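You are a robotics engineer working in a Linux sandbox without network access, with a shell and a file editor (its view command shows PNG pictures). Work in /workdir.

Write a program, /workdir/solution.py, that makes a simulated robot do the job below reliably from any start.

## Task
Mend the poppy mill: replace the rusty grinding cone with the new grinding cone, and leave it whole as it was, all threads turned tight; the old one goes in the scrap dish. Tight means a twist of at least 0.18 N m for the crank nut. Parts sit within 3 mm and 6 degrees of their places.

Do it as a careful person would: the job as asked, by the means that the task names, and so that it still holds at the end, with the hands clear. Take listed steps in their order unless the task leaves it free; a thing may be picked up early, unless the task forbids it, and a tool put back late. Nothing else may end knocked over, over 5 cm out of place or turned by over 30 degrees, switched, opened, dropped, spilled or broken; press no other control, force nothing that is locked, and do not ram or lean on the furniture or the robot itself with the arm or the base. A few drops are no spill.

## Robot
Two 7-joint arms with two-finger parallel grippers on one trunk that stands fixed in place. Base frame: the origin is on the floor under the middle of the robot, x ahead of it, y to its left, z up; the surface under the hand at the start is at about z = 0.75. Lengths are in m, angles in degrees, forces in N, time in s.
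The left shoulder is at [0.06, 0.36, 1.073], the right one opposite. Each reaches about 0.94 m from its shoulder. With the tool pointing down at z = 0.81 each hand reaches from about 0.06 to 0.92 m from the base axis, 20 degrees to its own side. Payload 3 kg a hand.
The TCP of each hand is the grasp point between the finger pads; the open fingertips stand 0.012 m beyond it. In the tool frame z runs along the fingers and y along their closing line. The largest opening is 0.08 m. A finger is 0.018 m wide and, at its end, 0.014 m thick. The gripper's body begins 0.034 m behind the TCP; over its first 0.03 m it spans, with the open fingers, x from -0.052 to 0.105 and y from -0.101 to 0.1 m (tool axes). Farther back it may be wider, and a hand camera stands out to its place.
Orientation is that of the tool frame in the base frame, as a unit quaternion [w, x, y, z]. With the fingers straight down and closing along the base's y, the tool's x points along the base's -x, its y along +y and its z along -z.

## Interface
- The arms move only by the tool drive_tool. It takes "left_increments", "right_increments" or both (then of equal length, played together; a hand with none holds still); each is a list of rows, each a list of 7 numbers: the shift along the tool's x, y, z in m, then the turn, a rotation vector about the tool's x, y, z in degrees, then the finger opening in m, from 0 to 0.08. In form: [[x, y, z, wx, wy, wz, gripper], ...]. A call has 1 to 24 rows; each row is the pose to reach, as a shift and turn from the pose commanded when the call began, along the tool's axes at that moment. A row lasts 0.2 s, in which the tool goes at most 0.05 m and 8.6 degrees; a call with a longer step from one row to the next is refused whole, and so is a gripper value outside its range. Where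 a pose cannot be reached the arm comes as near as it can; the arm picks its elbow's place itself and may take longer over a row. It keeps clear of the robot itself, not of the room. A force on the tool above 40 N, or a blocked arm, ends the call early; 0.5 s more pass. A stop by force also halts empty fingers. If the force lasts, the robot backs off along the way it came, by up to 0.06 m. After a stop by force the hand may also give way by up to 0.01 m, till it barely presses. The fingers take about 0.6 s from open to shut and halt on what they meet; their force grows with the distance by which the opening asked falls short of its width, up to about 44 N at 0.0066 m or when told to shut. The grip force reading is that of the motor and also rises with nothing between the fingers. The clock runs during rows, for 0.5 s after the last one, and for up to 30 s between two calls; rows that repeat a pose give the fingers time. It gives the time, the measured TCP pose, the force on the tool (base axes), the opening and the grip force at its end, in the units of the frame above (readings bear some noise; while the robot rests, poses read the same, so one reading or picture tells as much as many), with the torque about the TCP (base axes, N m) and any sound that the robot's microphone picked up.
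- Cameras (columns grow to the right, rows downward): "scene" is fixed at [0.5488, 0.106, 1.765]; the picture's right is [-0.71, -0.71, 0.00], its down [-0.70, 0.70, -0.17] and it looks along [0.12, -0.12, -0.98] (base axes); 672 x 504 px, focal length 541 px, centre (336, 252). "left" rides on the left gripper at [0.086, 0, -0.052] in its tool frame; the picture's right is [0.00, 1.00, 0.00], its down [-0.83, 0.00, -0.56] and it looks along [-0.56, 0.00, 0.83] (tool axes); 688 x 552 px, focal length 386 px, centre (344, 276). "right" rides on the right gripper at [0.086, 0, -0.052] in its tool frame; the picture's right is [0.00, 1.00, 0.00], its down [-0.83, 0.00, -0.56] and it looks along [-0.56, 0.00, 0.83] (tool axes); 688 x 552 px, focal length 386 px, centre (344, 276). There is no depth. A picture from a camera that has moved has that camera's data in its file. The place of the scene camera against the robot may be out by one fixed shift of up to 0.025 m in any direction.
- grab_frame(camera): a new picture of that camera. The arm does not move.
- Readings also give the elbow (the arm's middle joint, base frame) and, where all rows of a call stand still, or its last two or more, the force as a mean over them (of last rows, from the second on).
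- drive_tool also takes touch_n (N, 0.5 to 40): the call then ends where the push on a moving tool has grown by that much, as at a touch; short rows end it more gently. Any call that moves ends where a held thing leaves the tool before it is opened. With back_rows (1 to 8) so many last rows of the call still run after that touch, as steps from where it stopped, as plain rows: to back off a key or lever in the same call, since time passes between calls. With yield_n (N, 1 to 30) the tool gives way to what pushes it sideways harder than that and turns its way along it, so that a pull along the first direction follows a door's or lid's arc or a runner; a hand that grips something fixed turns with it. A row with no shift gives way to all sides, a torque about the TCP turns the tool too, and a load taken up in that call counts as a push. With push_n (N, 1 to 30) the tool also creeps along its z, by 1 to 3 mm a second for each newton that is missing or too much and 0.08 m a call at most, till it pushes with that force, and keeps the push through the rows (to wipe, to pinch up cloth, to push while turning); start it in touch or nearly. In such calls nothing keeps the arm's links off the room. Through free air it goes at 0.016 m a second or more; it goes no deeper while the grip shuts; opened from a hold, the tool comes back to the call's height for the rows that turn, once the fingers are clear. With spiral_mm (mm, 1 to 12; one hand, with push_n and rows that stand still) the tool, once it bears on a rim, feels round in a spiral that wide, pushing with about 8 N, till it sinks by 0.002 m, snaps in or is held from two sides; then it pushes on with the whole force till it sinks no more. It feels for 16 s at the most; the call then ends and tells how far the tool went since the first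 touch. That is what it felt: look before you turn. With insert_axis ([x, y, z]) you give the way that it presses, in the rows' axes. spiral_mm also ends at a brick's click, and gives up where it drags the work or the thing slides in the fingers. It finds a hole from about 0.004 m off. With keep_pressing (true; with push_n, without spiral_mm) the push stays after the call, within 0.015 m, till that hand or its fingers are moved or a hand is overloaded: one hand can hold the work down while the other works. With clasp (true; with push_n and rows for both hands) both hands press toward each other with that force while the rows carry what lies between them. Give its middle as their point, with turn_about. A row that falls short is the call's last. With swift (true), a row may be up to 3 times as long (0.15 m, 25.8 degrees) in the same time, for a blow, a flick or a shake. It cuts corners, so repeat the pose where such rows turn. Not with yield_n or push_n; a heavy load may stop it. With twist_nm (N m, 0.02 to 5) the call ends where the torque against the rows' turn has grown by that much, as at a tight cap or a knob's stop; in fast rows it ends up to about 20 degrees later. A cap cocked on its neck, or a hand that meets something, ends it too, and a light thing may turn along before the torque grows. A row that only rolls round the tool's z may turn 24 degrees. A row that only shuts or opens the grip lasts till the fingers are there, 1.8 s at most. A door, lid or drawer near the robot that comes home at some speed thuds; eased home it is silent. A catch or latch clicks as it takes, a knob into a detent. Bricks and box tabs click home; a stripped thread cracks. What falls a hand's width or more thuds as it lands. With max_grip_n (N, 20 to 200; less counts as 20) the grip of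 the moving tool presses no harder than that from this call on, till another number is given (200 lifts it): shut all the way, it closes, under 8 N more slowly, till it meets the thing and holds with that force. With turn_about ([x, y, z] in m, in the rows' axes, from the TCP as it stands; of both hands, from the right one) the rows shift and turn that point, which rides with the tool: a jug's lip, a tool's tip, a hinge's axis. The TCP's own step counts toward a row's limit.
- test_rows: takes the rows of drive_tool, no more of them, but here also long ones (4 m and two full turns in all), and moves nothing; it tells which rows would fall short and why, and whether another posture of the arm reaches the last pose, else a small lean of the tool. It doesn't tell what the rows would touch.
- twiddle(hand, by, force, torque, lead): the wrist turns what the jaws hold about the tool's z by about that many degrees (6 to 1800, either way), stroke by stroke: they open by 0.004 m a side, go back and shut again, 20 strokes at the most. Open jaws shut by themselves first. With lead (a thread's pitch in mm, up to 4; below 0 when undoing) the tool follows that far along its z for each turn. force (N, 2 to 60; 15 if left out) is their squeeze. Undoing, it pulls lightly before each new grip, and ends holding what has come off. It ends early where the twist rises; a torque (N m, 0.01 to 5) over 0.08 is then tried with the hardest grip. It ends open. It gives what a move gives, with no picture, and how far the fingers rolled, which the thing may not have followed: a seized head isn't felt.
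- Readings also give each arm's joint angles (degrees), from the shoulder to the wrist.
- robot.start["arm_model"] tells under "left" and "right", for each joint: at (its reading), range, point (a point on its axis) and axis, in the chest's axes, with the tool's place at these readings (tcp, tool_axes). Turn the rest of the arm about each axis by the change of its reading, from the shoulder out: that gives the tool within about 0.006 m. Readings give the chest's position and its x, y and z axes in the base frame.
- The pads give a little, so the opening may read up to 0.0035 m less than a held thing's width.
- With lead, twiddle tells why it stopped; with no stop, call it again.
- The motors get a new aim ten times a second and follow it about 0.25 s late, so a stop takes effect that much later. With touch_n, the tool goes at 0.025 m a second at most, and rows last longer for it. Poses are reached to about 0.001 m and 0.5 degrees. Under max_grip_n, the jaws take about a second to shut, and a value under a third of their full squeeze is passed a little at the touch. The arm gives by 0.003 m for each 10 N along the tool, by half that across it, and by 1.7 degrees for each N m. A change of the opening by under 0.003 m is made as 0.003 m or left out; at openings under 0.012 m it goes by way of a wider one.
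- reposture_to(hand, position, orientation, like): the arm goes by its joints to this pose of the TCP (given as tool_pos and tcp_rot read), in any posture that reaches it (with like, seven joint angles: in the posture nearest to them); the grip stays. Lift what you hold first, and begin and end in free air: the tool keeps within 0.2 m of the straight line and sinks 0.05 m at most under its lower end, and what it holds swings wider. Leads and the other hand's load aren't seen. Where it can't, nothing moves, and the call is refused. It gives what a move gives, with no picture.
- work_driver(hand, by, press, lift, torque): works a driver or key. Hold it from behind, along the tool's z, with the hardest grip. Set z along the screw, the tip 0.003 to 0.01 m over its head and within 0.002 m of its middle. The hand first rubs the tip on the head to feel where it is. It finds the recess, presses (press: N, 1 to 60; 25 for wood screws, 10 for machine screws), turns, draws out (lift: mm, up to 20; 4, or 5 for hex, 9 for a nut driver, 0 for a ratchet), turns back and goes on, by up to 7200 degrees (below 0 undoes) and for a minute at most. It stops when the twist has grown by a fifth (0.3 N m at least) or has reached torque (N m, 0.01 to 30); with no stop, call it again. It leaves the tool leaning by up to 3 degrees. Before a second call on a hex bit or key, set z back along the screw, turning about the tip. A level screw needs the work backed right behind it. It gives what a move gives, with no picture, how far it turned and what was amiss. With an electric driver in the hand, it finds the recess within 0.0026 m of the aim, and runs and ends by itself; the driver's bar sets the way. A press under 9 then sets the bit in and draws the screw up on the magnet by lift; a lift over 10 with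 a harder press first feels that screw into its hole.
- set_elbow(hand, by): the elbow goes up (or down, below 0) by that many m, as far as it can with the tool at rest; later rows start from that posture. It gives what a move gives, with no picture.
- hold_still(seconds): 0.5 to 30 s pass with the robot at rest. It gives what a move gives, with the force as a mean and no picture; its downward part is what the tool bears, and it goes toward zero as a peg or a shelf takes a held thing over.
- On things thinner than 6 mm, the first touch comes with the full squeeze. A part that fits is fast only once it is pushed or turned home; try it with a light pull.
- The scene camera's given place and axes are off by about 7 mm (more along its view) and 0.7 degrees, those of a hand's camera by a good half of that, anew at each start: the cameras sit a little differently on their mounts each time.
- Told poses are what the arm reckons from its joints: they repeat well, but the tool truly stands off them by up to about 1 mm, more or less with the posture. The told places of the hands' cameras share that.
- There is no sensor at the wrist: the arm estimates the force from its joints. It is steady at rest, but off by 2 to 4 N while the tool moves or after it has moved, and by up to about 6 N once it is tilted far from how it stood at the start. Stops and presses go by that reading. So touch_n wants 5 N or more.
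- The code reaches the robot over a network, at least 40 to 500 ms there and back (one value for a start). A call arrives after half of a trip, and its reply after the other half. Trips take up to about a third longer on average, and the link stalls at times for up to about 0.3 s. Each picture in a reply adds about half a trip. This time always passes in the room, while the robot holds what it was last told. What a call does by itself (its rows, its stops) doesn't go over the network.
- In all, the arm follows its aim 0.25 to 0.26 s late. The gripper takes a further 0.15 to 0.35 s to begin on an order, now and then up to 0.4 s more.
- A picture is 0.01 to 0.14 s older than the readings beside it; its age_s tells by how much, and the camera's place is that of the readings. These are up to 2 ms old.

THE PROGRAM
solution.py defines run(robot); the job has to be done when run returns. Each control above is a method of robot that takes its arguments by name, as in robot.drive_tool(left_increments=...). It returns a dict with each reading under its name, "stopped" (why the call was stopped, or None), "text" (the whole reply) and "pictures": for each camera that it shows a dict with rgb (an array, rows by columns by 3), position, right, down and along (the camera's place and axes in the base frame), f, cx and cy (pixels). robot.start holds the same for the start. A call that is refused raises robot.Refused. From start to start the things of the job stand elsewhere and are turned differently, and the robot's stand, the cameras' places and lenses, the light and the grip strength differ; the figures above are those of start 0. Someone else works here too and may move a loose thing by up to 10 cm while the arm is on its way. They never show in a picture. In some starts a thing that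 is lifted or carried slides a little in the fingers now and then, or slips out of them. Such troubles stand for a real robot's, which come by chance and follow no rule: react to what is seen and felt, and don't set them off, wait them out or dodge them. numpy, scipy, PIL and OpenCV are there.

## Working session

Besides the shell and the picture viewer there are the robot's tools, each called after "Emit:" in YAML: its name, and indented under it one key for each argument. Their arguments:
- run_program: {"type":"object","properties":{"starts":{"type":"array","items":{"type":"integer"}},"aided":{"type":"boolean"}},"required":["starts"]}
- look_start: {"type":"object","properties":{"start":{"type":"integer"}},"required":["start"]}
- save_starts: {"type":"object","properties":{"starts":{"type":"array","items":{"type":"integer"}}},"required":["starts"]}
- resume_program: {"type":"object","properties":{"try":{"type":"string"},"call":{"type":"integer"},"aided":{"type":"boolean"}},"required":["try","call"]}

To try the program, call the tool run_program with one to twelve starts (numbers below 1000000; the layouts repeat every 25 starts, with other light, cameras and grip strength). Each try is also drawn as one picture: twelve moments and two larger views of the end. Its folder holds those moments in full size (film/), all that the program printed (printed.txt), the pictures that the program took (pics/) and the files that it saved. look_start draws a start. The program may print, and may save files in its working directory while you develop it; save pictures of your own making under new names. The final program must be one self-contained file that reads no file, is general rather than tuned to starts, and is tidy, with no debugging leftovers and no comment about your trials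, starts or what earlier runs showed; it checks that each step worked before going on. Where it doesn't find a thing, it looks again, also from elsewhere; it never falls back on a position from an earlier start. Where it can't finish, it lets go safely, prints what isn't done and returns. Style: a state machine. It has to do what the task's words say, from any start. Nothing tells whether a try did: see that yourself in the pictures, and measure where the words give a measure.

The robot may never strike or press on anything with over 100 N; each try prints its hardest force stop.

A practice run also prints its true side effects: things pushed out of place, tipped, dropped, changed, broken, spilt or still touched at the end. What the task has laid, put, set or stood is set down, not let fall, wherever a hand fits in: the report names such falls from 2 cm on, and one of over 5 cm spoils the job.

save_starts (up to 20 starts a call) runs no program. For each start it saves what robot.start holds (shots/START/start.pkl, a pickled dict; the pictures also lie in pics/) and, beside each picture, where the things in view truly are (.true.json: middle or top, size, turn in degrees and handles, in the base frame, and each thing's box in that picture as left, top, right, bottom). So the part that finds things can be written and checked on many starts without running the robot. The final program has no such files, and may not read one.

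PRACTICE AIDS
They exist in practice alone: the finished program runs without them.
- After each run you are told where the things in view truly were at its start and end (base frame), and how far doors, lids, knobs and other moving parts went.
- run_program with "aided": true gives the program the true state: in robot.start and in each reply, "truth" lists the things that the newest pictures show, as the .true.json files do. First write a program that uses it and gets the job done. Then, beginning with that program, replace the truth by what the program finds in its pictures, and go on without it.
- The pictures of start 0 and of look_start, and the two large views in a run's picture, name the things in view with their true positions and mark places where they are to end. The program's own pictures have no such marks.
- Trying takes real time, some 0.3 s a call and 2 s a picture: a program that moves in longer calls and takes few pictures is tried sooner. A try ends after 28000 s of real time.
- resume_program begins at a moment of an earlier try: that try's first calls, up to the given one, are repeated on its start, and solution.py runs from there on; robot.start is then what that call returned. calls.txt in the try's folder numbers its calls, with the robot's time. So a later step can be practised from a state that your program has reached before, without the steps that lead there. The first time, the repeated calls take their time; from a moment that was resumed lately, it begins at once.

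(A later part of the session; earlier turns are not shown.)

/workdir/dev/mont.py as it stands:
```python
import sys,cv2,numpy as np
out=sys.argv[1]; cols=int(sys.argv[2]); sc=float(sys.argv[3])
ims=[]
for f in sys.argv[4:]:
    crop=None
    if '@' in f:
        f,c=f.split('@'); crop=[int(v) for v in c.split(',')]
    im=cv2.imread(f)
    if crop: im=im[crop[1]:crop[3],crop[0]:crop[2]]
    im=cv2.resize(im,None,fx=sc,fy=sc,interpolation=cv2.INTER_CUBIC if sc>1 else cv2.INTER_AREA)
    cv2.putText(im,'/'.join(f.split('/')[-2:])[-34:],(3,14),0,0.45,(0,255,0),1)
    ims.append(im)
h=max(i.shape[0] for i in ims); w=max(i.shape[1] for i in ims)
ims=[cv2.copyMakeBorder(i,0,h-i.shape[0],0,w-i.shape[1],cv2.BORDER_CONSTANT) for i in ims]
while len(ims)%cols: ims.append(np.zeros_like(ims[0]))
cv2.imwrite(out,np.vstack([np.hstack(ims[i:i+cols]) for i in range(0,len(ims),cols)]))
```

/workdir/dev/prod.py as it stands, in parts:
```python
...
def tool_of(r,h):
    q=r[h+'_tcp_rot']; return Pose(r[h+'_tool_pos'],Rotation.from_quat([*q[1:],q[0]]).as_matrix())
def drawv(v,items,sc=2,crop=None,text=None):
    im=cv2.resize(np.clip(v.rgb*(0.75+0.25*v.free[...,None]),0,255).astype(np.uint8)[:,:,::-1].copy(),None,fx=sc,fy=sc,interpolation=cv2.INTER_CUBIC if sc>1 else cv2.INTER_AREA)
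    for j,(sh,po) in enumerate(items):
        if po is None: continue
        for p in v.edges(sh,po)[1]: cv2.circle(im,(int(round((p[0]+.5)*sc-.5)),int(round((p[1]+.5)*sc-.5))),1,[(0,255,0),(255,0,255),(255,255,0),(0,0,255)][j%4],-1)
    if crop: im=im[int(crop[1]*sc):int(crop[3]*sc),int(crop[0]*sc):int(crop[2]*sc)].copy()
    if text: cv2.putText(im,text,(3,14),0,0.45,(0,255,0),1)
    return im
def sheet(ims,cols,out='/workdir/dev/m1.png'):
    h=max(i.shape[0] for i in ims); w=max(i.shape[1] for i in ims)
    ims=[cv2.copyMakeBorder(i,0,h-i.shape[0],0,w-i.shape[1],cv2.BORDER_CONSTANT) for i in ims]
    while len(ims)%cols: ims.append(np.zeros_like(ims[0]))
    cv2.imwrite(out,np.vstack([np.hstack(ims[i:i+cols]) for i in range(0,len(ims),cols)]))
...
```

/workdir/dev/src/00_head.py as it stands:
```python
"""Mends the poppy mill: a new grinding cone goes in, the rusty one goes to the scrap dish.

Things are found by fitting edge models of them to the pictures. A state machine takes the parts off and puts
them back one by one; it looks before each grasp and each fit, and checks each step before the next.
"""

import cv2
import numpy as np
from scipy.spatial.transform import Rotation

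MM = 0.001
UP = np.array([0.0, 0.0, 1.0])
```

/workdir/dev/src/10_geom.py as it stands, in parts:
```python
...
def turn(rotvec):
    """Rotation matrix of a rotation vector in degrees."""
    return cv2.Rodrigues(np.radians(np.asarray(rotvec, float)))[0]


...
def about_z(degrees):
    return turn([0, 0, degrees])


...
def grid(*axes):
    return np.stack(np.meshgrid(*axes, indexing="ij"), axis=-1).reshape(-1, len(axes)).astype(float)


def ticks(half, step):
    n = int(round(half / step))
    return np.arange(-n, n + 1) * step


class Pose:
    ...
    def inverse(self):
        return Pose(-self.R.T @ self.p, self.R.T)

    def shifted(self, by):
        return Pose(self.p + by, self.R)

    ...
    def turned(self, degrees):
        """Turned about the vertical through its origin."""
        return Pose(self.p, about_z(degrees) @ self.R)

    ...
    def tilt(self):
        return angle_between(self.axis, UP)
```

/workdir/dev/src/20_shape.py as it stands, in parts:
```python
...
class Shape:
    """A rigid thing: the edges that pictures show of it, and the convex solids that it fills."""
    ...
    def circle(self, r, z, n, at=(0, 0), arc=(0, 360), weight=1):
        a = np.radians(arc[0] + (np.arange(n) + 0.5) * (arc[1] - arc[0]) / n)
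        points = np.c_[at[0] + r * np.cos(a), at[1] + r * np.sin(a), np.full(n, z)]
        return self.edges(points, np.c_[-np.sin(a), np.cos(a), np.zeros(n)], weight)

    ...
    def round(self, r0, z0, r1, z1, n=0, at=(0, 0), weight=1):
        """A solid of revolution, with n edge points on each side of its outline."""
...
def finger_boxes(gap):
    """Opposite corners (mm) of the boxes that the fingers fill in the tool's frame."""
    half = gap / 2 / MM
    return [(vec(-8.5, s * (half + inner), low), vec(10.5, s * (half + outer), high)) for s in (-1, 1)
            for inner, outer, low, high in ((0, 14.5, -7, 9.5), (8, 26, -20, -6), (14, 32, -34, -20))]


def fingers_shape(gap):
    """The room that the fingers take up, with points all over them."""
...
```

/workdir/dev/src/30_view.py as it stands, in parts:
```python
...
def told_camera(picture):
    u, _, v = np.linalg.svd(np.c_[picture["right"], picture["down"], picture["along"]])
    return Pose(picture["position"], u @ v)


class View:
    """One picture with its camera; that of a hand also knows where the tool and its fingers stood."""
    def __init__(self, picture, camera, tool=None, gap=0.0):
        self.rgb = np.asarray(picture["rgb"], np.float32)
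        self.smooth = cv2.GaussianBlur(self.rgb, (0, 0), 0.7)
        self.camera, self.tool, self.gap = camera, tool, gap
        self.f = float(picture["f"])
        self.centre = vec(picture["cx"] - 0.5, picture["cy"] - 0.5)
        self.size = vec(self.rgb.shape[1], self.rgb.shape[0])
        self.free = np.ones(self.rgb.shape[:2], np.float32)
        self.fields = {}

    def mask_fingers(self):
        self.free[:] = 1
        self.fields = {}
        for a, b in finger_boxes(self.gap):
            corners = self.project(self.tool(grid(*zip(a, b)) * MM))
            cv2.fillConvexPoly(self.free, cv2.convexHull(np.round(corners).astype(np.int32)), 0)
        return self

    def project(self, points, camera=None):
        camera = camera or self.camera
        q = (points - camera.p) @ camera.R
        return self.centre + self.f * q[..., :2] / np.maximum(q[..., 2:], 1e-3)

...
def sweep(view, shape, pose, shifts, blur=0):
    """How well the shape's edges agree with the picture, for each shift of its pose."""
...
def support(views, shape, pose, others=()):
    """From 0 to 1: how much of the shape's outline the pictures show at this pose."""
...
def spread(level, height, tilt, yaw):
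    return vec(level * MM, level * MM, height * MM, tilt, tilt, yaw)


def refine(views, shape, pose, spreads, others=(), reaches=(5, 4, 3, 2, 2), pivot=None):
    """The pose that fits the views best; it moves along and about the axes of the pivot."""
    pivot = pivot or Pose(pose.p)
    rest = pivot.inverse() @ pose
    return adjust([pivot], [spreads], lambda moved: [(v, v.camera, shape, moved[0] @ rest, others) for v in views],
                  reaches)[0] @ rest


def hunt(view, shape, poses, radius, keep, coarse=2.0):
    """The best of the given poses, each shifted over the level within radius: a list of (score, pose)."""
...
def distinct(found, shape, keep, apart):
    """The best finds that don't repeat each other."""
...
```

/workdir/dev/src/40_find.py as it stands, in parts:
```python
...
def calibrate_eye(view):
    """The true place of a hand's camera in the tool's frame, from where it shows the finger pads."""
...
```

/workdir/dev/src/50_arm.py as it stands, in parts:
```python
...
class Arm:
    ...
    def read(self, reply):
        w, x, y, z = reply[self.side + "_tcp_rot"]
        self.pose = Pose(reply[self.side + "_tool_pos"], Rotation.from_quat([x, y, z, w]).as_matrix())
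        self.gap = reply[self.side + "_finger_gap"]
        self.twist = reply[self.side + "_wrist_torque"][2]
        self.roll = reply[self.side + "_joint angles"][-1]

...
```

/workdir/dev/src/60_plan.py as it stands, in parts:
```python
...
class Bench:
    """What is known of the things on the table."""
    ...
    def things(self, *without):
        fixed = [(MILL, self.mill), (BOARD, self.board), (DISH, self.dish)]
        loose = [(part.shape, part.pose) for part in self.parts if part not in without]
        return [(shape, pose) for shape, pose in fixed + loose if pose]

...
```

```bash
cd /workdir/dev/src; cat > 65_recognise.py <<'EOF'


# ---------------------------------------------------------------- recognising the parts

SURE = 0.55


def has_colour(part, views, pose, others):
    """Whether the part's middle shows its colour at this pose."""
    core = pose(Shape().circle(7, part.middle[2] / MM, 12).points)
    for view in views if part.colour else ():
        colour = view.colour(core, others)
        if colour is not None and not part.colour(*(colour + 4) / np.percentile(view.rgb[::4, ::4], 95)):
            return False
    return True


def judge(part, views, pose, others):
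    return support(views, part.shape, pose, others) - 0.3 * (not has_colour(part, views, pose, others))


def recognise(bench, part, views, guess, radius, loose=False):
    """The part near a guess of its pose: (how well it fits, pose). A loose guess may be off in height and tilt."""
    others, found = bench.things(part), []
    guesses = [guess.turned(yaw) for yaw in (ticks(9, 1.5) if part.period else [0])]
    spreads = spread(4, 6, 6, 4) if loose else spread(4, 0.7, 0.7, 4)
    spreads[5] *= bool(part.period)
    for pose in [guess] + [pose for _, pose in hunt(views[-1], part.shape, guesses, radius, 3)]:
        pose = refine(views, part.shape, pose, spreads, others, pivot=Pose(pose(part.middle), pose.R))
        found.append((judge(part, views, pose, others), pose))
    return max(found, key=lambda find: find[0])


def recognise_on_spindle(bench, part, views):
    """The part at whatever height and turn it sits on the spindle: (how well it fits, pose)."""
    others, home, found = bench.things(part), bench.home(part), []
    heights = grid([0], [0], np.arange(-2 * MM, SPINDLE_TIP - part.seat + 2 * MM, 0.7 * MM))
    for yaw in np.arange(0, part.period or 1, 2):
        scores = sum(sweep(view, part.shape, home.turned(yaw), heights, 1.0) for view in views)
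        found.append((scores.max(), home.turned(yaw).shifted(heights[scores.argmax()])))
    spreads = spread(0.5, 2, 1.5, 2 * bool(part.period))
    poses = [refine(views, part.shape, pose, spreads, others, (3, 2, 2))
             for pose in [home] + [pose for _, pose in distinct(found, part.shape, 3, 2 * MM)]]
    return max(((judge(part, views, pose, others), pose) for pose in poses), key=lambda find: find[0])


def measure_hold(view, part, hold):
    """How the part sits in the fingers, having slid or swung since it sat so: (how well it fits, hold)."""
    centre = hold(UP * part.grip) * (0, 1, 0)
    hold = hold.shifted(-centre)
    slides = grid(ticks(0.014, 0.7 * MM), [0], np.arange(-0.008, 0.016, 0.7 * MM))
    found = []
    for pitch in ticks(32, 4):
        swung = Pose(R=turn((0, pitch, 0))) @ hold
        scores = sweep(view, part.shape, view.tool @ swung, slides @ view.tool.R.T, 1.2)
        found.append((scores.max() - 0.001 * abs(pitch), swung.shifted(slides[scores.argmax()])))
    spreads = vec(2 * MM, 0.4 * MM, 2 * MM, 0.5, 2.5, 1.5 * bool(part.period))
    fits = []
    for bonus, guess in [(0.03, hold)] + [(0, pose) for _, pose in distinct(found, part.shape, 3, 2 * MM)]:
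        pose = refine([view], part.shape, view.tool @ guess, spreads, pivot=view.tool)
        fits.append((support([view], part.shape, pose) + bonus, view.tool.inverse() @ pose))
    return max(fits, key=lambda fit: fit[0])
EOF
cd ..; cat > t4.py <<'EOF'
from prod import *
def load(f,h,s):
    st=pickle.load(open(f'../shots/{s}/start.pkl','rb')); pic=st['pictures'][h]
    eye,sc=calibrate_eye(View(pic,told_camera(pic),tool_of(st,h),st[h+'_finger_gap']))
    d=pickle.load(open(f,'rb')); tool=Pose(d['p'],d['R'])
    return View(d,tool@eye,tool,d['gap']).mask_fingers(),{t['name']:t for t in d['truth'] or []}
if __name__=='__main__':
    b=Bench(); ims=[]
    for f,part,yaw in [('005_start0/n3',b.nut,0),('005_start0/c2',b.crank,-90),('005_start0/c3',b.crank,-90),('006_start0/b2',b.bridge,-90),('006_start0/r2',b.rusty,0),('006_start0/r3',b.rusty,0),('007_start0/k2',b.new,0),('007_start0/k5',b.bridge,-90),('007_start0/k8',b.crank,90),('007_start0/k11',b.nut,0),('007_start0/k1',b.new,0),('007_start0/k9',b.crank,90)]:
        v,T=load(f'../runs/{f}.pkl','left',0)
        t=time.time(); best=None
        for y in ([yaw,yaw+180] if part is b.crank else [yaw]):
            hold=v.tool.inverse()@Pose(v.tool.p-UP*part.grip,about_z(y))
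            r=measure_hold(v,part,hold)
            if best is None or r[0]>best[0]: best=r
        sc,hold=best; pose=v.tool@hold
        core=pose(Shape().circle(7, part.middle[2] / MM, 12).points)
        print(f,round(v.gap,4),round(sc,2),hold.p*1e3,round(pose.tilt,1),round(pose.yaw,1),round(time.time()-t,2),v.colour(core),np.percentile(v.rgb,95))
        ims.append(drawv(v,[(part.shape,pose)],1,(170,200,520,552),f))
    sheet(ims,4)
EOF
python t4.py
```

```text
005_start0/n3 0.0255 0.97 [ 1.73 -0.1  13.53] 0.9 -0.0 0.12 [41.3  35.84 29.24] 228.0
005_start0/c2 0.0217 0.71 [ 2.16 -0.14 13.33] 0.2 -89.8 0.27 [109.59  90.17  60.49] 213.0
005_start0/c3 0.0217 0.85 [ 0.57  0.18 14.04] 1.7 -90.0 0.28 [121.02  98.96  66.89] 224.0
006_start0/b2 0.0217 0.79 [-0.32 -0.09  9.94] 1.0 -89.7 0.16 [99.15 60.92  7.74] 194.0
006_start0/r2 0.0175 0.55 [-12.29  -0.71  51.51] 7.8 -0.0 0.14 [26.53 12.49  7.43] 206.0
006_start0/r3 0.0175 0.88 [ 1.05 -0.06 47.1 ] 0.6 0.0 0.17 [86.54 32.8  17.56] 211.0
007_start0/k2 0.0175 0.85 [ 0.21 -0.25 46.93] 3.4 0.0 0.13 [155.88 140.11 117.55] 207.0
007_start0/k5 0.0217 0.97 [-1.63 -0.14 12.53] 0.1 -89.9 0.13 [107.28  62.02   7.83] 218.0
007_start0/k8 0.0217 0.86 [-10.44  -0.04  19.15] 0.3 -90.7 0.27 [108.82  87.1   57.77] 218.0
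007_start0/k11 0.0255 0.93 [-0.41 -0.18 15.27] 0.0 0.0 0.16 [33.12 25.37 20.45] 214.0
007_start0/k1 0.0175 0.89 [ 0.19 -0.27 46.71] 2.8 0.0 0.19 [143.55 126.21  86.88] 209.0
007_start0/k9 0.0217 0.84 [-7.29 -0.23 17.98] 4.1 -90.4 0.31 [117.55  92.51  60.39] 220.0
```

View /workdir/dev/m1.png

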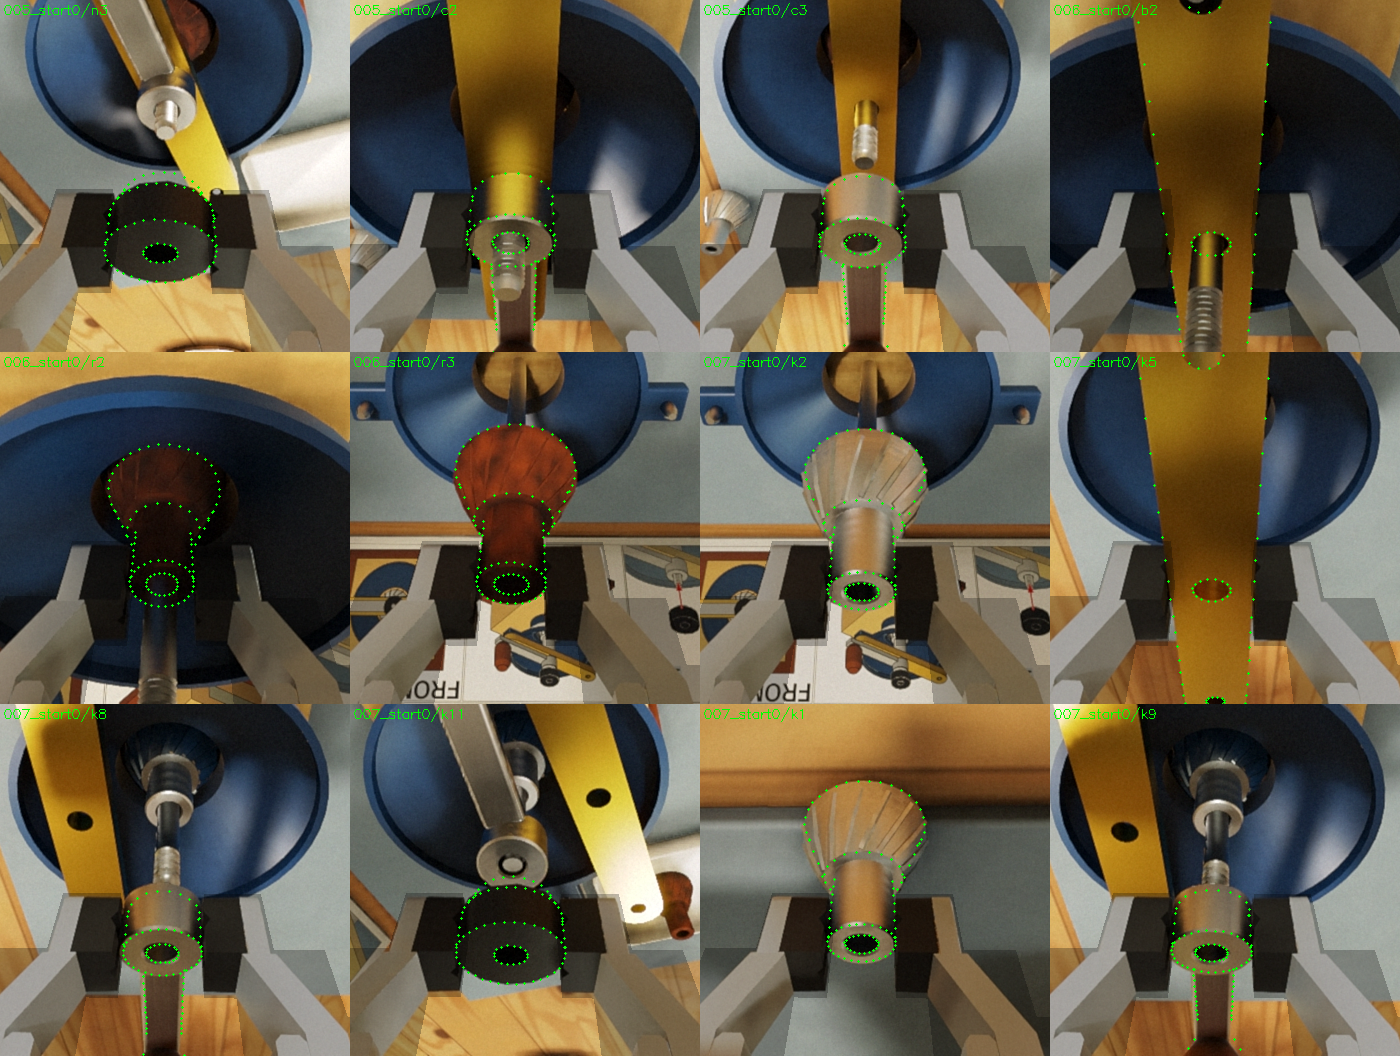

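```bash
cd /workdir/dev; cat > t5.py <<'EOF'
from t4 import *
for f in sorted(glob.glob('../runs/00[5678]_start0/*.pkl')):
    d=pickle.load(open(f,'rb')); T={t['name']:t for t in d['truth'] or []}
    print(f[8:],np.round(d['p']*1e3,1),round((Pose(d['p'],d['R'])@FLIP).yaw),d['gap'],*[(n[-5:],[round(c*1e3) for c in T[n]['centre']],T[n]['yaw'],T[n]['tilt']) for n in('mill crank','bearing bridge') if n in T])
print(T)
EOF
python t5.py | cut -c1-1500
```

```text
005_start0/c0.pkl [765.7  19.6 961. ] -90 0.0445 ('crank', [765, -21, 897], -90.0, 0) ('ridge', [765, 20, 871], -90.0, 0)
005_start0/c1.pkl [765.4  19.4 890.2] -90 0.0445 ('crank', [765, -21, 897], -90.0, 0) ('ridge', [765, 20, 871], -90.0, 0)
005_start0/c2.pkl [765.4  19.4 890.2] -90 0.0217 ('crank', [765, -21, 897], -90.0, 0) ('ridge', [765, 20, 871], -90.0, 0)
005_start0/c3.pkl [765.   19.6 930.2] -90 0.0217 ('crank', [765, -21, 937], -90.0, 0) ('ridge', [765, 20, 871], -90.0, 0)
005_start0/n3.pkl [765.3  20.2 943.2] 70 0.0255 ('crank', [765, -21, 897], -90.0, 0) ('ridge', [765, 20, 871], -90.0, 0)
005_start0/n4.pkl [559.7 100.6 823.6] 0 0.0494 ('crank', [765, -21, 897], -90.0, 0) ('ridge', [765, 20, 871], -90.0, 0)
005_start0/u0.pkl [764.8  19.5 904.9] 70 0.0255 ('crank', [765, -22, 897], -90.0, 0) ('ridge', [765, 20, 871], -90.0, 0)
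005_start0/u4.pkl [765.1  19.8 908.3] 70 0.0255 ('crank', [765, -21, 897], -90.0, 0) ('ridge', [765, 20, 871], -90.0, 0)
005_start0/u7.pkl [764.8  19.5 911.4] 70 0.0255 ('crank', [765, -21, 897], -90.0, 0) ('ridge', [765, 20, 871], -90.0, 0)
006_start0/b0.pkl [766.3  20.6 939.4] -90 0.0445 ('crank', [501, 240, 771], -90.0, 0) ('ridge', [765, 20, 871], -90.0, 0)
006_start0/b1.pkl [766.4  19.9 876.9] -90 0.0445 ('crank', [501, 240, 771], -90.0, 0) ('ridge', [765, 20, 871], -90.0, 0)
006_start0/b2.pkl [765.9  19.9 876.8] -90 0.0217 ('crank', [501, 240, 771], -90.0, 0) ('ridge', [766, 20, 871], -90.0, 0)
006_start0/b3.pkl [766.5  20.2 924. ] -90 0.0217 ('crank', [501, 240, 771], -90.0, 0) ('ridge', [767, 21, 919], -90.0, 0)
006_start0/b4.pkl [460.3  99.9 762.5] -90 0.0217 ('crank', [501, 240, 771], -90.0, 0) ('ridge', [461, 100, 757], -90.0, 0)
006_start0/b5.pkl [460.4 100.  842. ] -90 0.0498 ('crank', [501, 240, 771], -90.0, 0) ('ridge', [460, 100, 754], -90.0, 0)
006_start0/c4.pkl [500.6 280.1 764.1] -90 0.0217 ('crank', [501, 240, 771], -90.0, 0) ('ridge', [765, 20, 871], -90.0, 0)
006_start0/c5.pkl [501.3 279.5 824.3] -90 0.0505 ('crank', [501, 240, 771], -90.0, 0) ('ridge', [765, 20, 871], -90.0, 0)
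006_start0/e0.pkl [765.1  20.8 950.3] 0 0.0395 ('crank', [501, 240, 771], -90.0, 0) ('ridge', [460, 100, 754], -90.0, 0)
006_start0/e1.pkl [765.1  19.9 910.6] 0 0.0395 ('crank', [501, 240, 771], -90.0, 0) ('ridge', [460, 100, 754], -90.0, 0)
006_start0/e2.pkl [695.   20.9 950.6] 0 0.0395 ('crank', [501, 240, 771], -90.0, 0) ('ridge', [460, 100, 754], -90.0, 0)
006_start0/e2s.pkl [695.   20.9 950.6] 0 0.0395 ('crank', [501, 240, 771], -90.0, 0) ('ridge', [460, 100, 754], -90.0, 0)
006_start0/r0.pkl [764.8  19.1 939.9] 0 0.0395 ('crank', [501, 240, 771], -90.0, 0) ('ridge', [460, 100, 754], -90.0, 0)
006_start0/r1.pkl [765.3  19.1 867.4] 0 0.0395 ('crank', [501, 240, 771], -90.0, 0) ('ridge', [460, 100, 754], -90.0, 0)
006_start0/r2.pkl [765.3  19.6 869.7] 0 0.0175 ('crank', [501, 240, 771], -90.0, 0) ('ridge', [460, 100, 754], -90.0, 0)
006_start0/r3.pkl [765.5  20.1 959.3] 0 0.0175 ('crank', [501, 240, 771], -90.0, 0) ('ridge', [460, 100, 754], -90.0, 0)
006_start0/r4.pkl [710.5 225.  831.2] 0 0.0175 ('crank', [501, 240, 771], -90.0, 0) ('ridge', [460, 100, 754], -90.0, 0)
006_start0/r5.pkl [709.5 226.2 872.9] 0 0.0395 ('crank', [501, 240, 771], -90.0, 0) ('ridge', [460, 100, 754], -90.0, 0)
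007_start0/k0.pkl [ 631.3 -184.5  859.2] -1 0.0445 ('crank', [501, 240, 771], -90.0, 0) ('ridge', [460, 100, 754], -90.0, 0)
007_start0/k1.pkl [ 631.5 -184.3  808.2] -1 0.0175 ('crank', [501, 240, 771], -90.0, 0) ('ridge', [460, 100, 754], -90.0, 0)
007_start0/k10.pkl [764.1  19.4 949.6] -90 0.0445 ('crank', [762, -23, 905], -94.0, 7) ('ridge', [735, 24, 871], -89.0, 180)
007_start0/k11.pkl [764.5  19.7 930.6] 70 0.0255 ('crank', [762, -23, 905], -94.0, 7) ('ridge', [735, 24, 871], -89.0, 180)
007_start0/k12.pkl [764.9  19.3 912.7] 70 0.0255 ('crank', [761, -21, 896], -95.0, 5) ('ridge', [735, 24, 871], -89.0, 180)
007_start0/k2.pkl [764.2  19.3 957. ] 0 0.0175 ('crank', [501, 240, 771], -90.0, 0) ('ridge', [460, 100, 754], -90.0, 0)
007_start0/k3.pkl [764.7  19.6 934.8] 0 0.0175 ('crank', [501, 240, 771], -90.0, 0) ('ridge', [460, 100, 754], -90.0, 0)
007_start0/k4.pkl [764.9  19.5 929.7] 0 0.0395 ('crank', [501, 240, 771], -90.0, 0) ('ridge', [460, 100, 754], -90.0, 0)
007_start0/k5.pkl [763.9  18.9 922.5] -90 0.0217 ('crank', [501, 240, 771], -90.0, 0) ('ridge', [764, 17, 914], -90.0, 0)
007_start0/k6.pkl [764.   18.9 914.6] -90 0.0217 ('crank', [501, 240, 771], -90.0, 0) ('ridge', [765, 17, 907], -90.0, 0)
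007_start0/k7.pkl [764.2  19.  939.3] -90 0.0448 ('crank', [501, 240, 771], -90.0, 0) ('ridge', [764, 15, 905], -89.0, 23)
007_start0/k8.pkl [764.3  20.4 922.1] -90 0.0217 ('crank', [763, -22, 929], -92.0, 0) ('ridge', [735, 24, 871], -89.0, 180)
007_start0/k9.pkl [764.4  19.6 915.3] -90 0.0217 ('crank', [763, -23, 920], -92.0, 3) ('ridge', [735, 24, 871], -89.0, 180)
007_start0/v0.pkl [765.6  19.5 911.9] 159 0.0255 ('crank', [761, -21, 896], -95.0, 5) ('ridge', [735, 24, 871], -89.0, 180)
007_start0/v1.pkl [765.1  19.9 910.7] 159 0.0255 ('crank', [761, -21, 896], -95.0, 5) ('ridge', [735, 24, 871], -89.0, 180)
007_start0/v2.pkl [764.7  19.6 909.3] 159 0.0255 ('crank', [760, -21, 896], -95.0, 5) ('ridge', [735, 24, 871], -89.0, 180)
007_start0/v3.pkl [765.4  19.1 908.4] 159 0.0255 ('crank', [760, -21, 896], -95.0, 5) ('ridge', [735, 24, 871], -89.0, 180)
007_start0/v4.pkl [764.7  19.7 907.7] 159 0.0255 ('crank', [760, -21, 896], -95.0, 5) ('ridge', [735, 24, 871], -89.0, 180)
008_start0/t0.pkl [765.8  19.1 904.1] -20 0.0255 ('crank', [765, -22, 897], -90.0, 0) ('ridge', [765, 20, 871], -90.0, 0)
008_start0/t1.pkl [765.   18.8 904.3] -65 0.0255 ('crank', [765, -22, 897], -90.0, 0) ('ridge', [765, 20, 871], -90.0, 0)
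008_start0/t2.pkl [764.2  18.8 904.4] -130 0.0266 ('crank', [765, -22, 897], -90.0, 0) ('ridge', [765, 20, 871], -90.0, 0)
{'grinding cone': {'name': 'grinding cone', 'centre': [0.633, -0.185, 0.784], 'size': [0.044, 0.044, 0.044], 'yaw': 134.0, 'tilt': 0, 'foot_top_z': [0.762, 0.806]}, 'bearing bridge': {'name': 'bearing bridge', 'centre': [0.765, 0.02, 0.871], 'size': [0.156, 0.022, 0.009], 'yaw': -90.0, 'tilt': 0, 'foot_top_z': [0.867, 0.876]}, 'mill crank': {'name': 'mill crank', 'centre': [0.765, -0.022, 0.897], 'size': [0.105, 0.023, 0.042], 'yaw': -90.0, 'tilt': 0, 'foot_top_z': [0.876, 0.918]}, 'crank nut': {'name': 'crank nut', 'centre': [0.765, 0.02, 0.898], 'size': [0.028, 0.028, 0.016], 'yaw': -119.0, 'tilt': 0, 'foot_top_z': [0.89, 0.906]}, 'rusty grinding cone': {'name': 'rusty grinding cone', 'centre': [0.765, 0.02, 0.844], 'size': [0.044, 0.044, 0.044], 'yaw': -90.0, 'tilt': 0, 'foot_top_z': [0.822, 0.866]}, 'dish': {'name': 'dish', 'top': [0.71, 0.225, 0.766], 'size': [0.104, 0.104], 'yaw': -90.0}, 'poppy mill': {'name': 'poppy mill', 'centre': [0.765, 0.02, 0.832], 'size': [0.152, 0.15, 0.14], 'yaw': -90.0, 'tilt': 0, 'foot_top_z': [0.762, 0.902]}, 'mill work board': {'name': 'mill work board', 'centre': [0.795, 0.02, 0.756], 'size': [0.68, 0.33, 0.012], 'yaw': -90.0, 'tilt': 0, 'foot_top_z': [0.75, 0.762]}, 'scrap dish': {'name': 'scrap dish', 'centre': [0.71, 0.225, 0.771], 'size': [0.11, 0.11, 0.018], 'yaw': -90.0, 'tilt': 0, 'foot_top_z': [0.762, 0.78]}, 'mill leaflet': {'name': 'mill leaflet', 'centre': [1.085, 0.02, 0.883], 'size': [0.42, 0.193, 0.265], 'yaw': -90.0, 'tilt
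```

```bash
cd /workdir/dev; python mont.py m1.png 4 2.6 ../runs/005_start0/c3.png@280,360,410,552 ../runs/007_start0/k8.png@280,360,410,552 ../runs/007_start0/k9.png@280,360,410,552 ../runs/007_start0/k11.png@280,360,410,552 ../runs/005_start0/c0.png@280,250,410,442 ../runs/006_start0/c5.png@280,270,410,462 ../runs/007_start0/k2.png@280,290,410,482 ../runs/005_start0/n3.png@280,360,410,552
```

```text
(no output)
```

View /workdir/dev/m1.png

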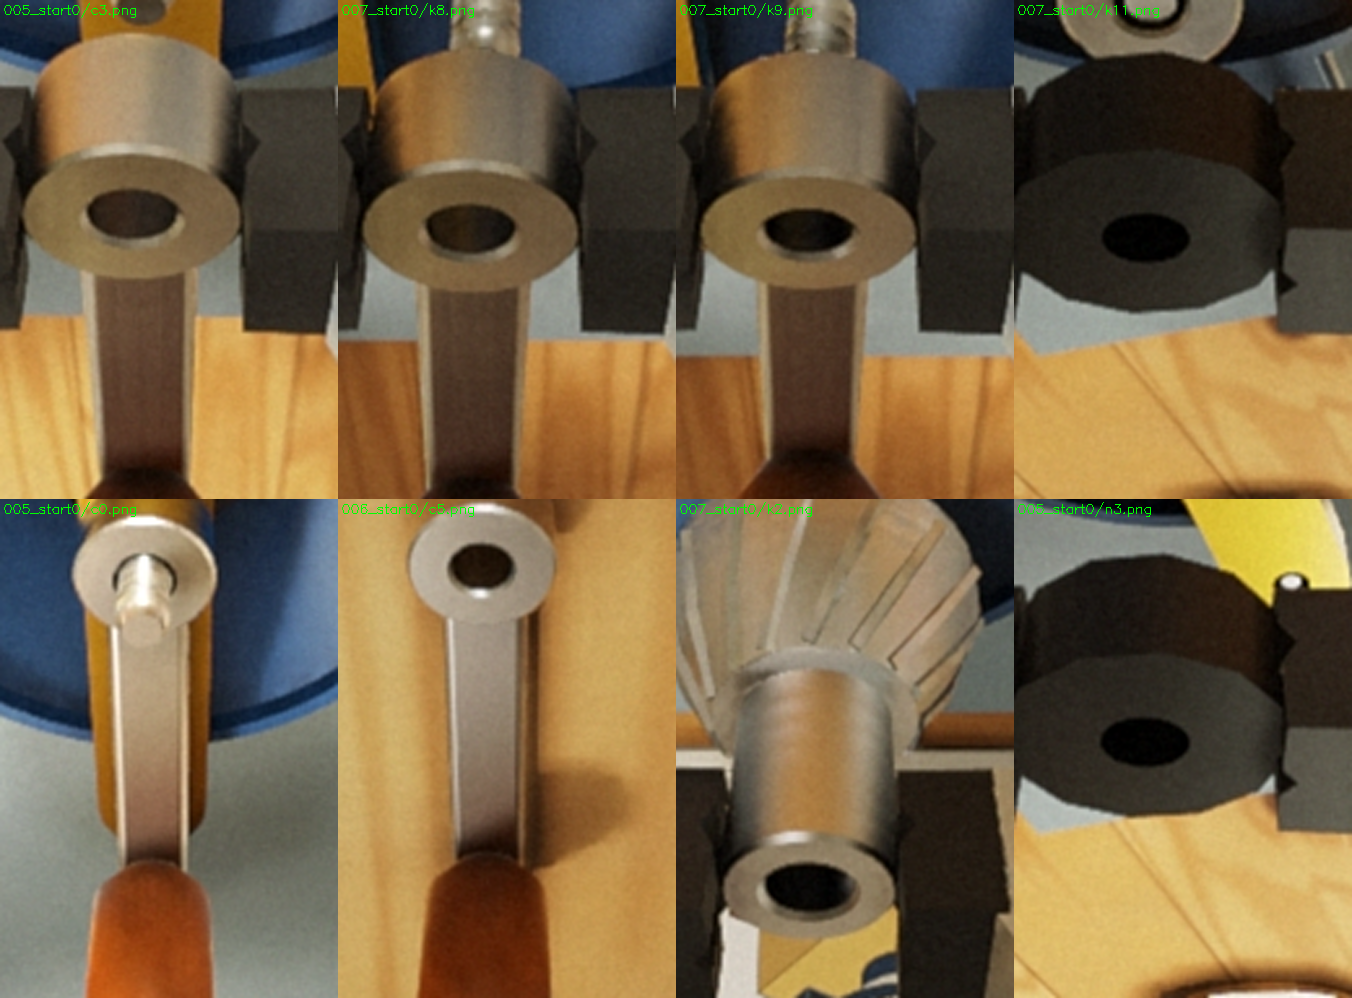

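```bash
cd /workdir/dev; python - <<'EOF'
import re
p='src/30_view.py'; s=open(p).read()
old=s[s.index("    def mask_fingers(self):"):s.index("    def project(self")]
new='''    def masked(self):
        """The same view with the fingers blanked out; it keeps this one as bare."""
        view = copy.copy(self)
        view.bare, view.free, view.fields = self, self.free.copy(), {}
        for a, b in finger_boxes(self.gap):
            corners = self.project(self.tool(grid(*zip(a, b)) * MM))
            cv2.fillConvexPoly(view.free, cv2.convexHull(np.round(corners).astype(np.int32)), 0)
        return view

'''
s=s.replace(old,new).replace("        self.fields = {}\n\n    def masked","        self.bare, self.fields = self, {}\n\n    def masked")
open(p,'w').write(s)
p='src/00_head.py'; s=open(p).read(); s=s.replace("import cv2\n","import copy\n\nimport cv2\n"); open(p,'w').write(s)
for p in('src/50_arm.py','t4.py'):
    s=open(p).read().replace("mask_fingers()","masked()"); open(p,'w').write(s)
p='src/65_recognise.py'; s=open(p).read()
s=s[:s.index("def measure_hold")]+'''def measure_hold(view, part, hold):
    """How the part sits in the fingers, where it last sat as hold: (how well it fits, hold)."""
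    view, fingers = view.bare, [(fingers_shape(part.width + 1.5 * MM), view.tool)]

    def fitted(guess, slide, pitch):
        spreads = vec(slide * MM, 0.5 * MM, 0.5 * slide * MM, 0.5, pitch, 1.5 * bool(part.period))
        pose = refine([view], part.shape, view.tool @ guess, spreads, fingers, (6, 4, 3, 2, 2), view.tool)
        return support([view], part.shape, pose, fingers), view.tool.inverse() @ pose

    hold = hold.shifted(-hold(UP * part.grip) * (0, 1, 0))
    slides = grid(ticks(0.014, 0.7 * MM), [0], np.arange(-0.008, 0.016, 0.7 * MM))
    found = []
    for pitch in ticks(32, 4):
        swung = Pose(R=turn((0, pitch, 0))) @ hold
        scores = sweep(view, part.shape, view.tool @ swung, slides @ view.tool.R.T, 1.2)
        found.append((scores.max() - 0.001 * abs(pitch), swung.shifted(slides[scores.argmax()])))
    unmoved = fitted(hold, 0.5, 0.3)
    moved = max((fitted(guess, 2, 1) for _, guess in distinct(found, part.shape, 3, 2 * MM)), key=lambda fit: fit[0])
    return moved if moved[0] > unmoved[0] + 0.05 else unmoved
'''
open(p,'w').write(s)
EOF
sed -i 's/hold=v.tool.inverse()@Pose(v.tool.p-UP\*part.grip,about_z(y))/hold=v.tool.inverse()@Pose(v.tool.p-UP*(part.grip+float(sys.argv[1])*MM+(.0075 if part.shape is CONE else 0)),about_z(y))/' t4.py; python t4.py 0;  python t4.py -5
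```

```text
005_start0/n3 0.0255 0.88 [ 0.38 -0.06 14.23] 0.3 -0.0 0.15 [40.06 33.58 27.72] 228.0
005_start0/c2 0.0217 0.76 [ 1.68 -0.11 13.65] 0.3 -89.8 0.3 [109.53  90.14  60.41] 213.0
005_start0/c3 0.0217 0.83 [ 0.31  0.17 14.2 ] 0.1 -90.1 0.3 [120.79  98.71  66.8 ] 224.0
006_start0/b2 0.0217 0.86 [ 0.13 -0.15 10.39] 0.1 -89.5 0.14 [98.71 60.98  8.87] 194.0
006_start0/r2 0.0175 0.59 [-2.09  0.01 48.61] 0.7 -0.0 0.15 [33.48 17.21 10.99] 206.0
006_start0/r3 0.0175 0.86 [ 1.05 -0.16 46.67] 0.3 0.0 0.15 [87.36 32.24 17.09] 211.0
007_start0/k2 0.0175 0.84 [-0.1  -0.18 48.37] 6.1 0.0 0.15 [152.12 138.92 117.33] 207.0
007_start0/k5 0.0217 0.97 [-1.68 -0.17 12.64] 0.1 -89.9 0.15 [106.98  61.81   7.87] 218.0
007_start0/k8 0.0217 0.82 [-0.68 -0.23 13.76] 0.1 -89.8 0.3 [113.68  93.41  57.59] 218.0
007_start0/k11 0.0255 0.79 [ 0.95 -0.03 14.45] 0.3 0.0 0.14 [33.23 27.03 21.94] 214.0
007_start0/k1 0.0175 0.87 [ 0.02 -0.22 46.01] 0.5 0.0 0.15 [143.79 126.74  87.43] 209.0
007_start0/k9 0.0217 0.85 [-0.11 -0.18 14.13] 8.2 -90.5 0.29 [116.59  92.29  59.91] 220.0
005_start0/n3 0.0255 0.89 [ 0.24 -0.08 14.35] 0.4 -0.0 0.1 [40.08 34.3  28.41] 228.0
005_start0/c2 0.0217 0.77 [ 1.12 -0.1  14.01] 0.4 -89.8 0.26 [109.53  90.12  60.32] 213.0
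005_start0/c3 0.0217 0.84 [-4.62 -0.37 17.51] 0.4 -89.1 0.33 [125.16 102.33  68.46] 224.0
006_start0/b2 0.0217 0.8 [ 0.79 -0.15  9.27] 0.3 -89.6 0.15 [98.82 60.32  7.57] 194.0
006_start0/r2 0.0175 0.58 [-11.87  -0.7   51.1 ] 8.0 -0.0 0.17 [26.61 12.55  7.42] 206.0
006_start0/r3 0.0175 0.86 [ 1.08 -0.13 47.71] 2.0 0.0 0.17 [86.19 33.1  18.08] 211.0
007_start0/k2 0.0175 0.85 [-0.05 -0.2  48.27] 6.0 0.0 0.18 [152.72 139.52 117.49] 207.0
007_start0/k5 0.0217 0.97 [-1.66 -0.16 12.55] 0.1 -89.9 0.15 [107.26  62.     7.82] 218.0
007_start0/k8 0.0217 0.85 [-8.28 -0.27 18.04] 0.5 -90.4 0.33 [110.35  88.11  57.28] 218.0
007_start0/k11 0.0255 0.79 [ 0.57 -0.11 14.74] 0.3 0.0 0.15 [33.23 27.94 22.76] 214.0
007_start0/k1 0.0175 0.89 [ 0.34 -0.28 46.7 ] 3.5 0.0 0.18 [142.01 126.42  86.76] 209.0
007_start0/k9 0.0217 0.85 [-0.61 -0.19 14.44] 8.1 -90.5 0.36 [116.55  92.3   60.  ] 220.0
```

```bash
cd /workdir/dev; cat > t6.py <<'EOF'
from t4 import *
def rect(v,pose,z,x0,x1,y0,y1,k=14):
    xs=np.arange(x0,x1,1/k); ys=np.arange(y0,y1,1/k)
    P=np.dstack([*np.meshgrid(xs,ys),np.full((len(ys),len(xs)),z)])*MM
    im=cv2.remap(np.clip(255*(v.rgb/255)**0.7,0,255).astype(np.uint8),v.project(pose(P)).astype(np.float32),None,cv2.INTER_CUBIC)[:,:,::-1].copy()
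    for x in range(int(np.ceil(x0)),int(x1)):
        for y in range(int(np.ceil(y0)),int(y1)):
            if x%5==0 or y%5==0: cv2.circle(im,(int((x-x0)*k),int((y-y0)*k)),2 if x%5==0 and y%5==0 else 0,(0,255,0),-1)
    return im
if __name__=='__main__':
    ims=[]
    for f,p in(('005_start0/c3',(765,20,916)),('005_start0/c0',(765,20,876)),('006_start0/c5',(501,281,750))):
        v,T=load(f'../runs/{f}.pkl','left',0); pose=Pose(vec(*p)*MM,about_z(-90))
        ims+=[rect(v,pose,14,-15,15,-15,15),rect(v,pose,5,20,50,-15,15),rect(v,pose,42,67,97,-15,15)]
    sheet(ims,3)
EOF
python t6.py
```

```text
(no output)
```

View /workdir/dev/m1.png

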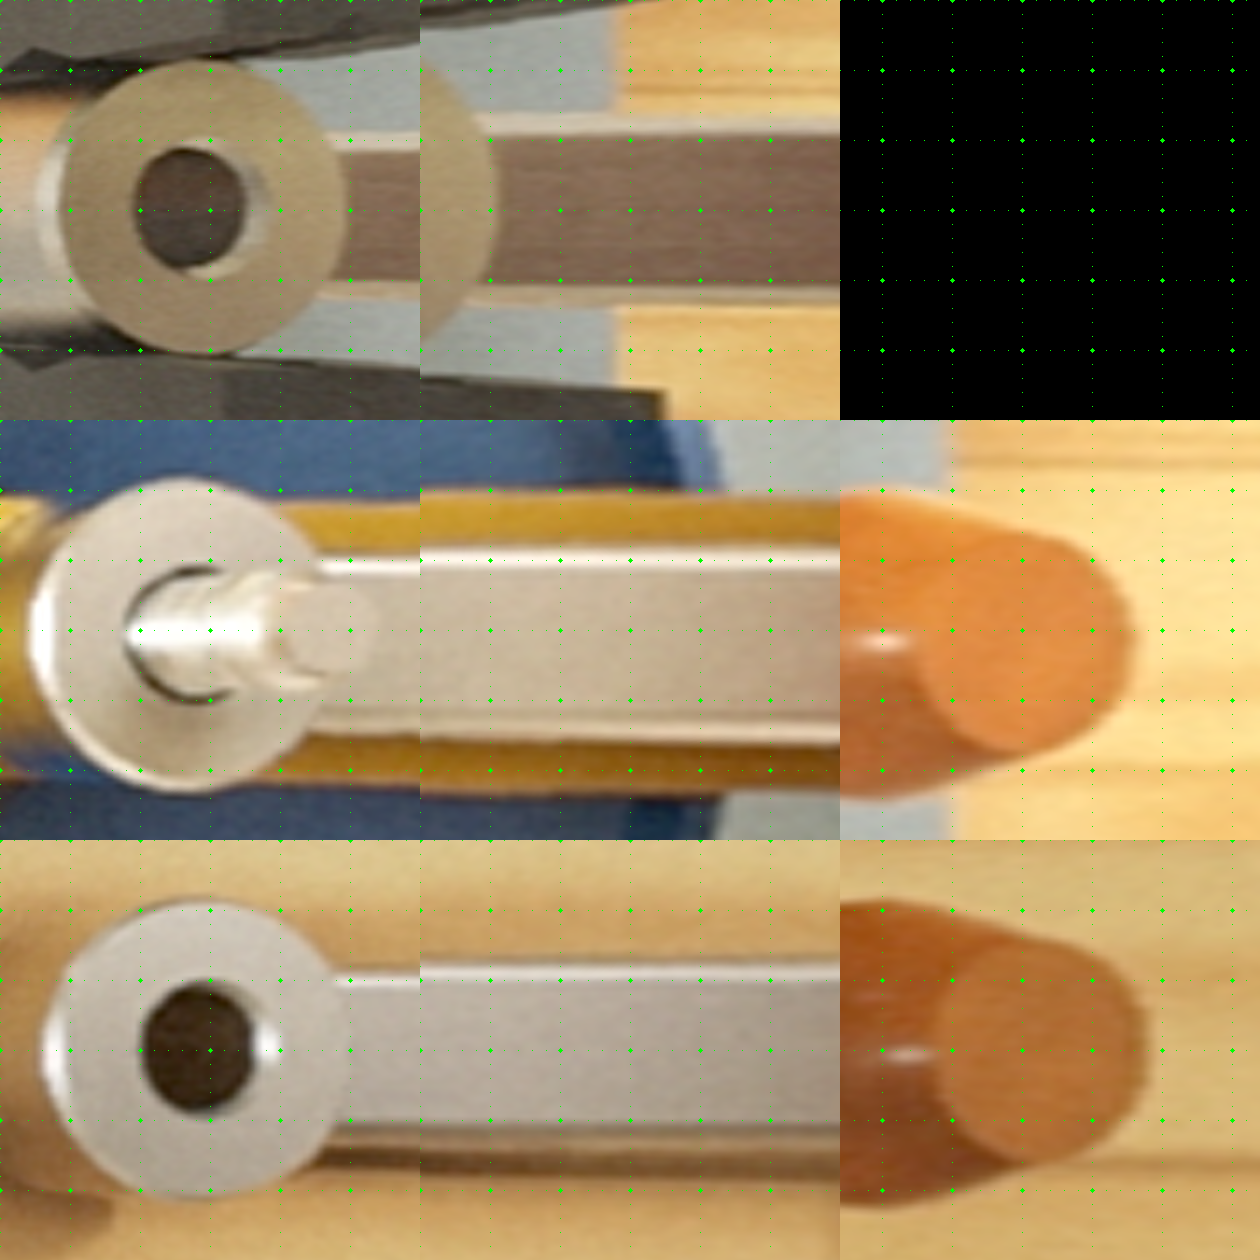

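```bash
cd /workdir/dev; cat > t7.py <<'EOF'
from t6 import *
ims=[]
v,T=load('../runs/007_start0/k2.pkl','left',0); print(T['grinding cone']); pose=Pose(v.tool.p-UP*.0465)
ims+=[rect(v,pose,44,-25,25,-25,25,9),rect(v,pose,22,-25,25,-25,25,9),rect(v,pose,0,-25,25,-25,25,9)]
v,T=load('../runs/009_start1/k10.pkl','right',1); print(T['grinding cone']); pose=Pose(vec(*T['grinding cone']['centre'])-UP*.022)
ims+=[rect(v,pose,44,-25,25,-25,25,9),rect(v,pose,22,-25,25,-25,25,9),rect(v,pose,0,-25,25,-25,25,9)]
v,T=load('../runs/005_start0/n4.pkl','left',0); print(T['crank nut']); pose=Pose(vec(*T['crank nut']['centre'])-UP*.008)
ims+=[rect(v,pose,16,-25,25,-25,25,9)]
v,T=load('../runs/006_start0/b5.pkl','left',0); pose=Pose((.4603,.1,.75),about_z(-90))
ims+=[rect(v,pose,9,-25,25,-25,25,9),rect(v,pose,9,-90,-40,-25,25,9)]
sheet(ims,3)
EOF
python t7.py
```

```text
{'name': 'grinding cone', 'centre': [0.766, 0.02, 0.933], 'size': [0.044, 0.044, 0.044], 'yaw': 134.0, 'tilt': 0, 'foot_top_z': [0.911, 0.955]}
{'name': 'grinding cone', 'centre': [0.695, -0.246, 0.784], 'size': [0.044, 0.044, 0.044], 'yaw': -116.0, 'tilt': 0, 'foot_top_z': [0.762, 0.806]}
{'name': 'crank nut', 'centre': [0.559, 0.1, 0.758], 'size': [0.028, 0.028, 0.016], 'yaw': 113.0, 'tilt': 0, 'foot_top_z': [0.75, 0.766]}
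```

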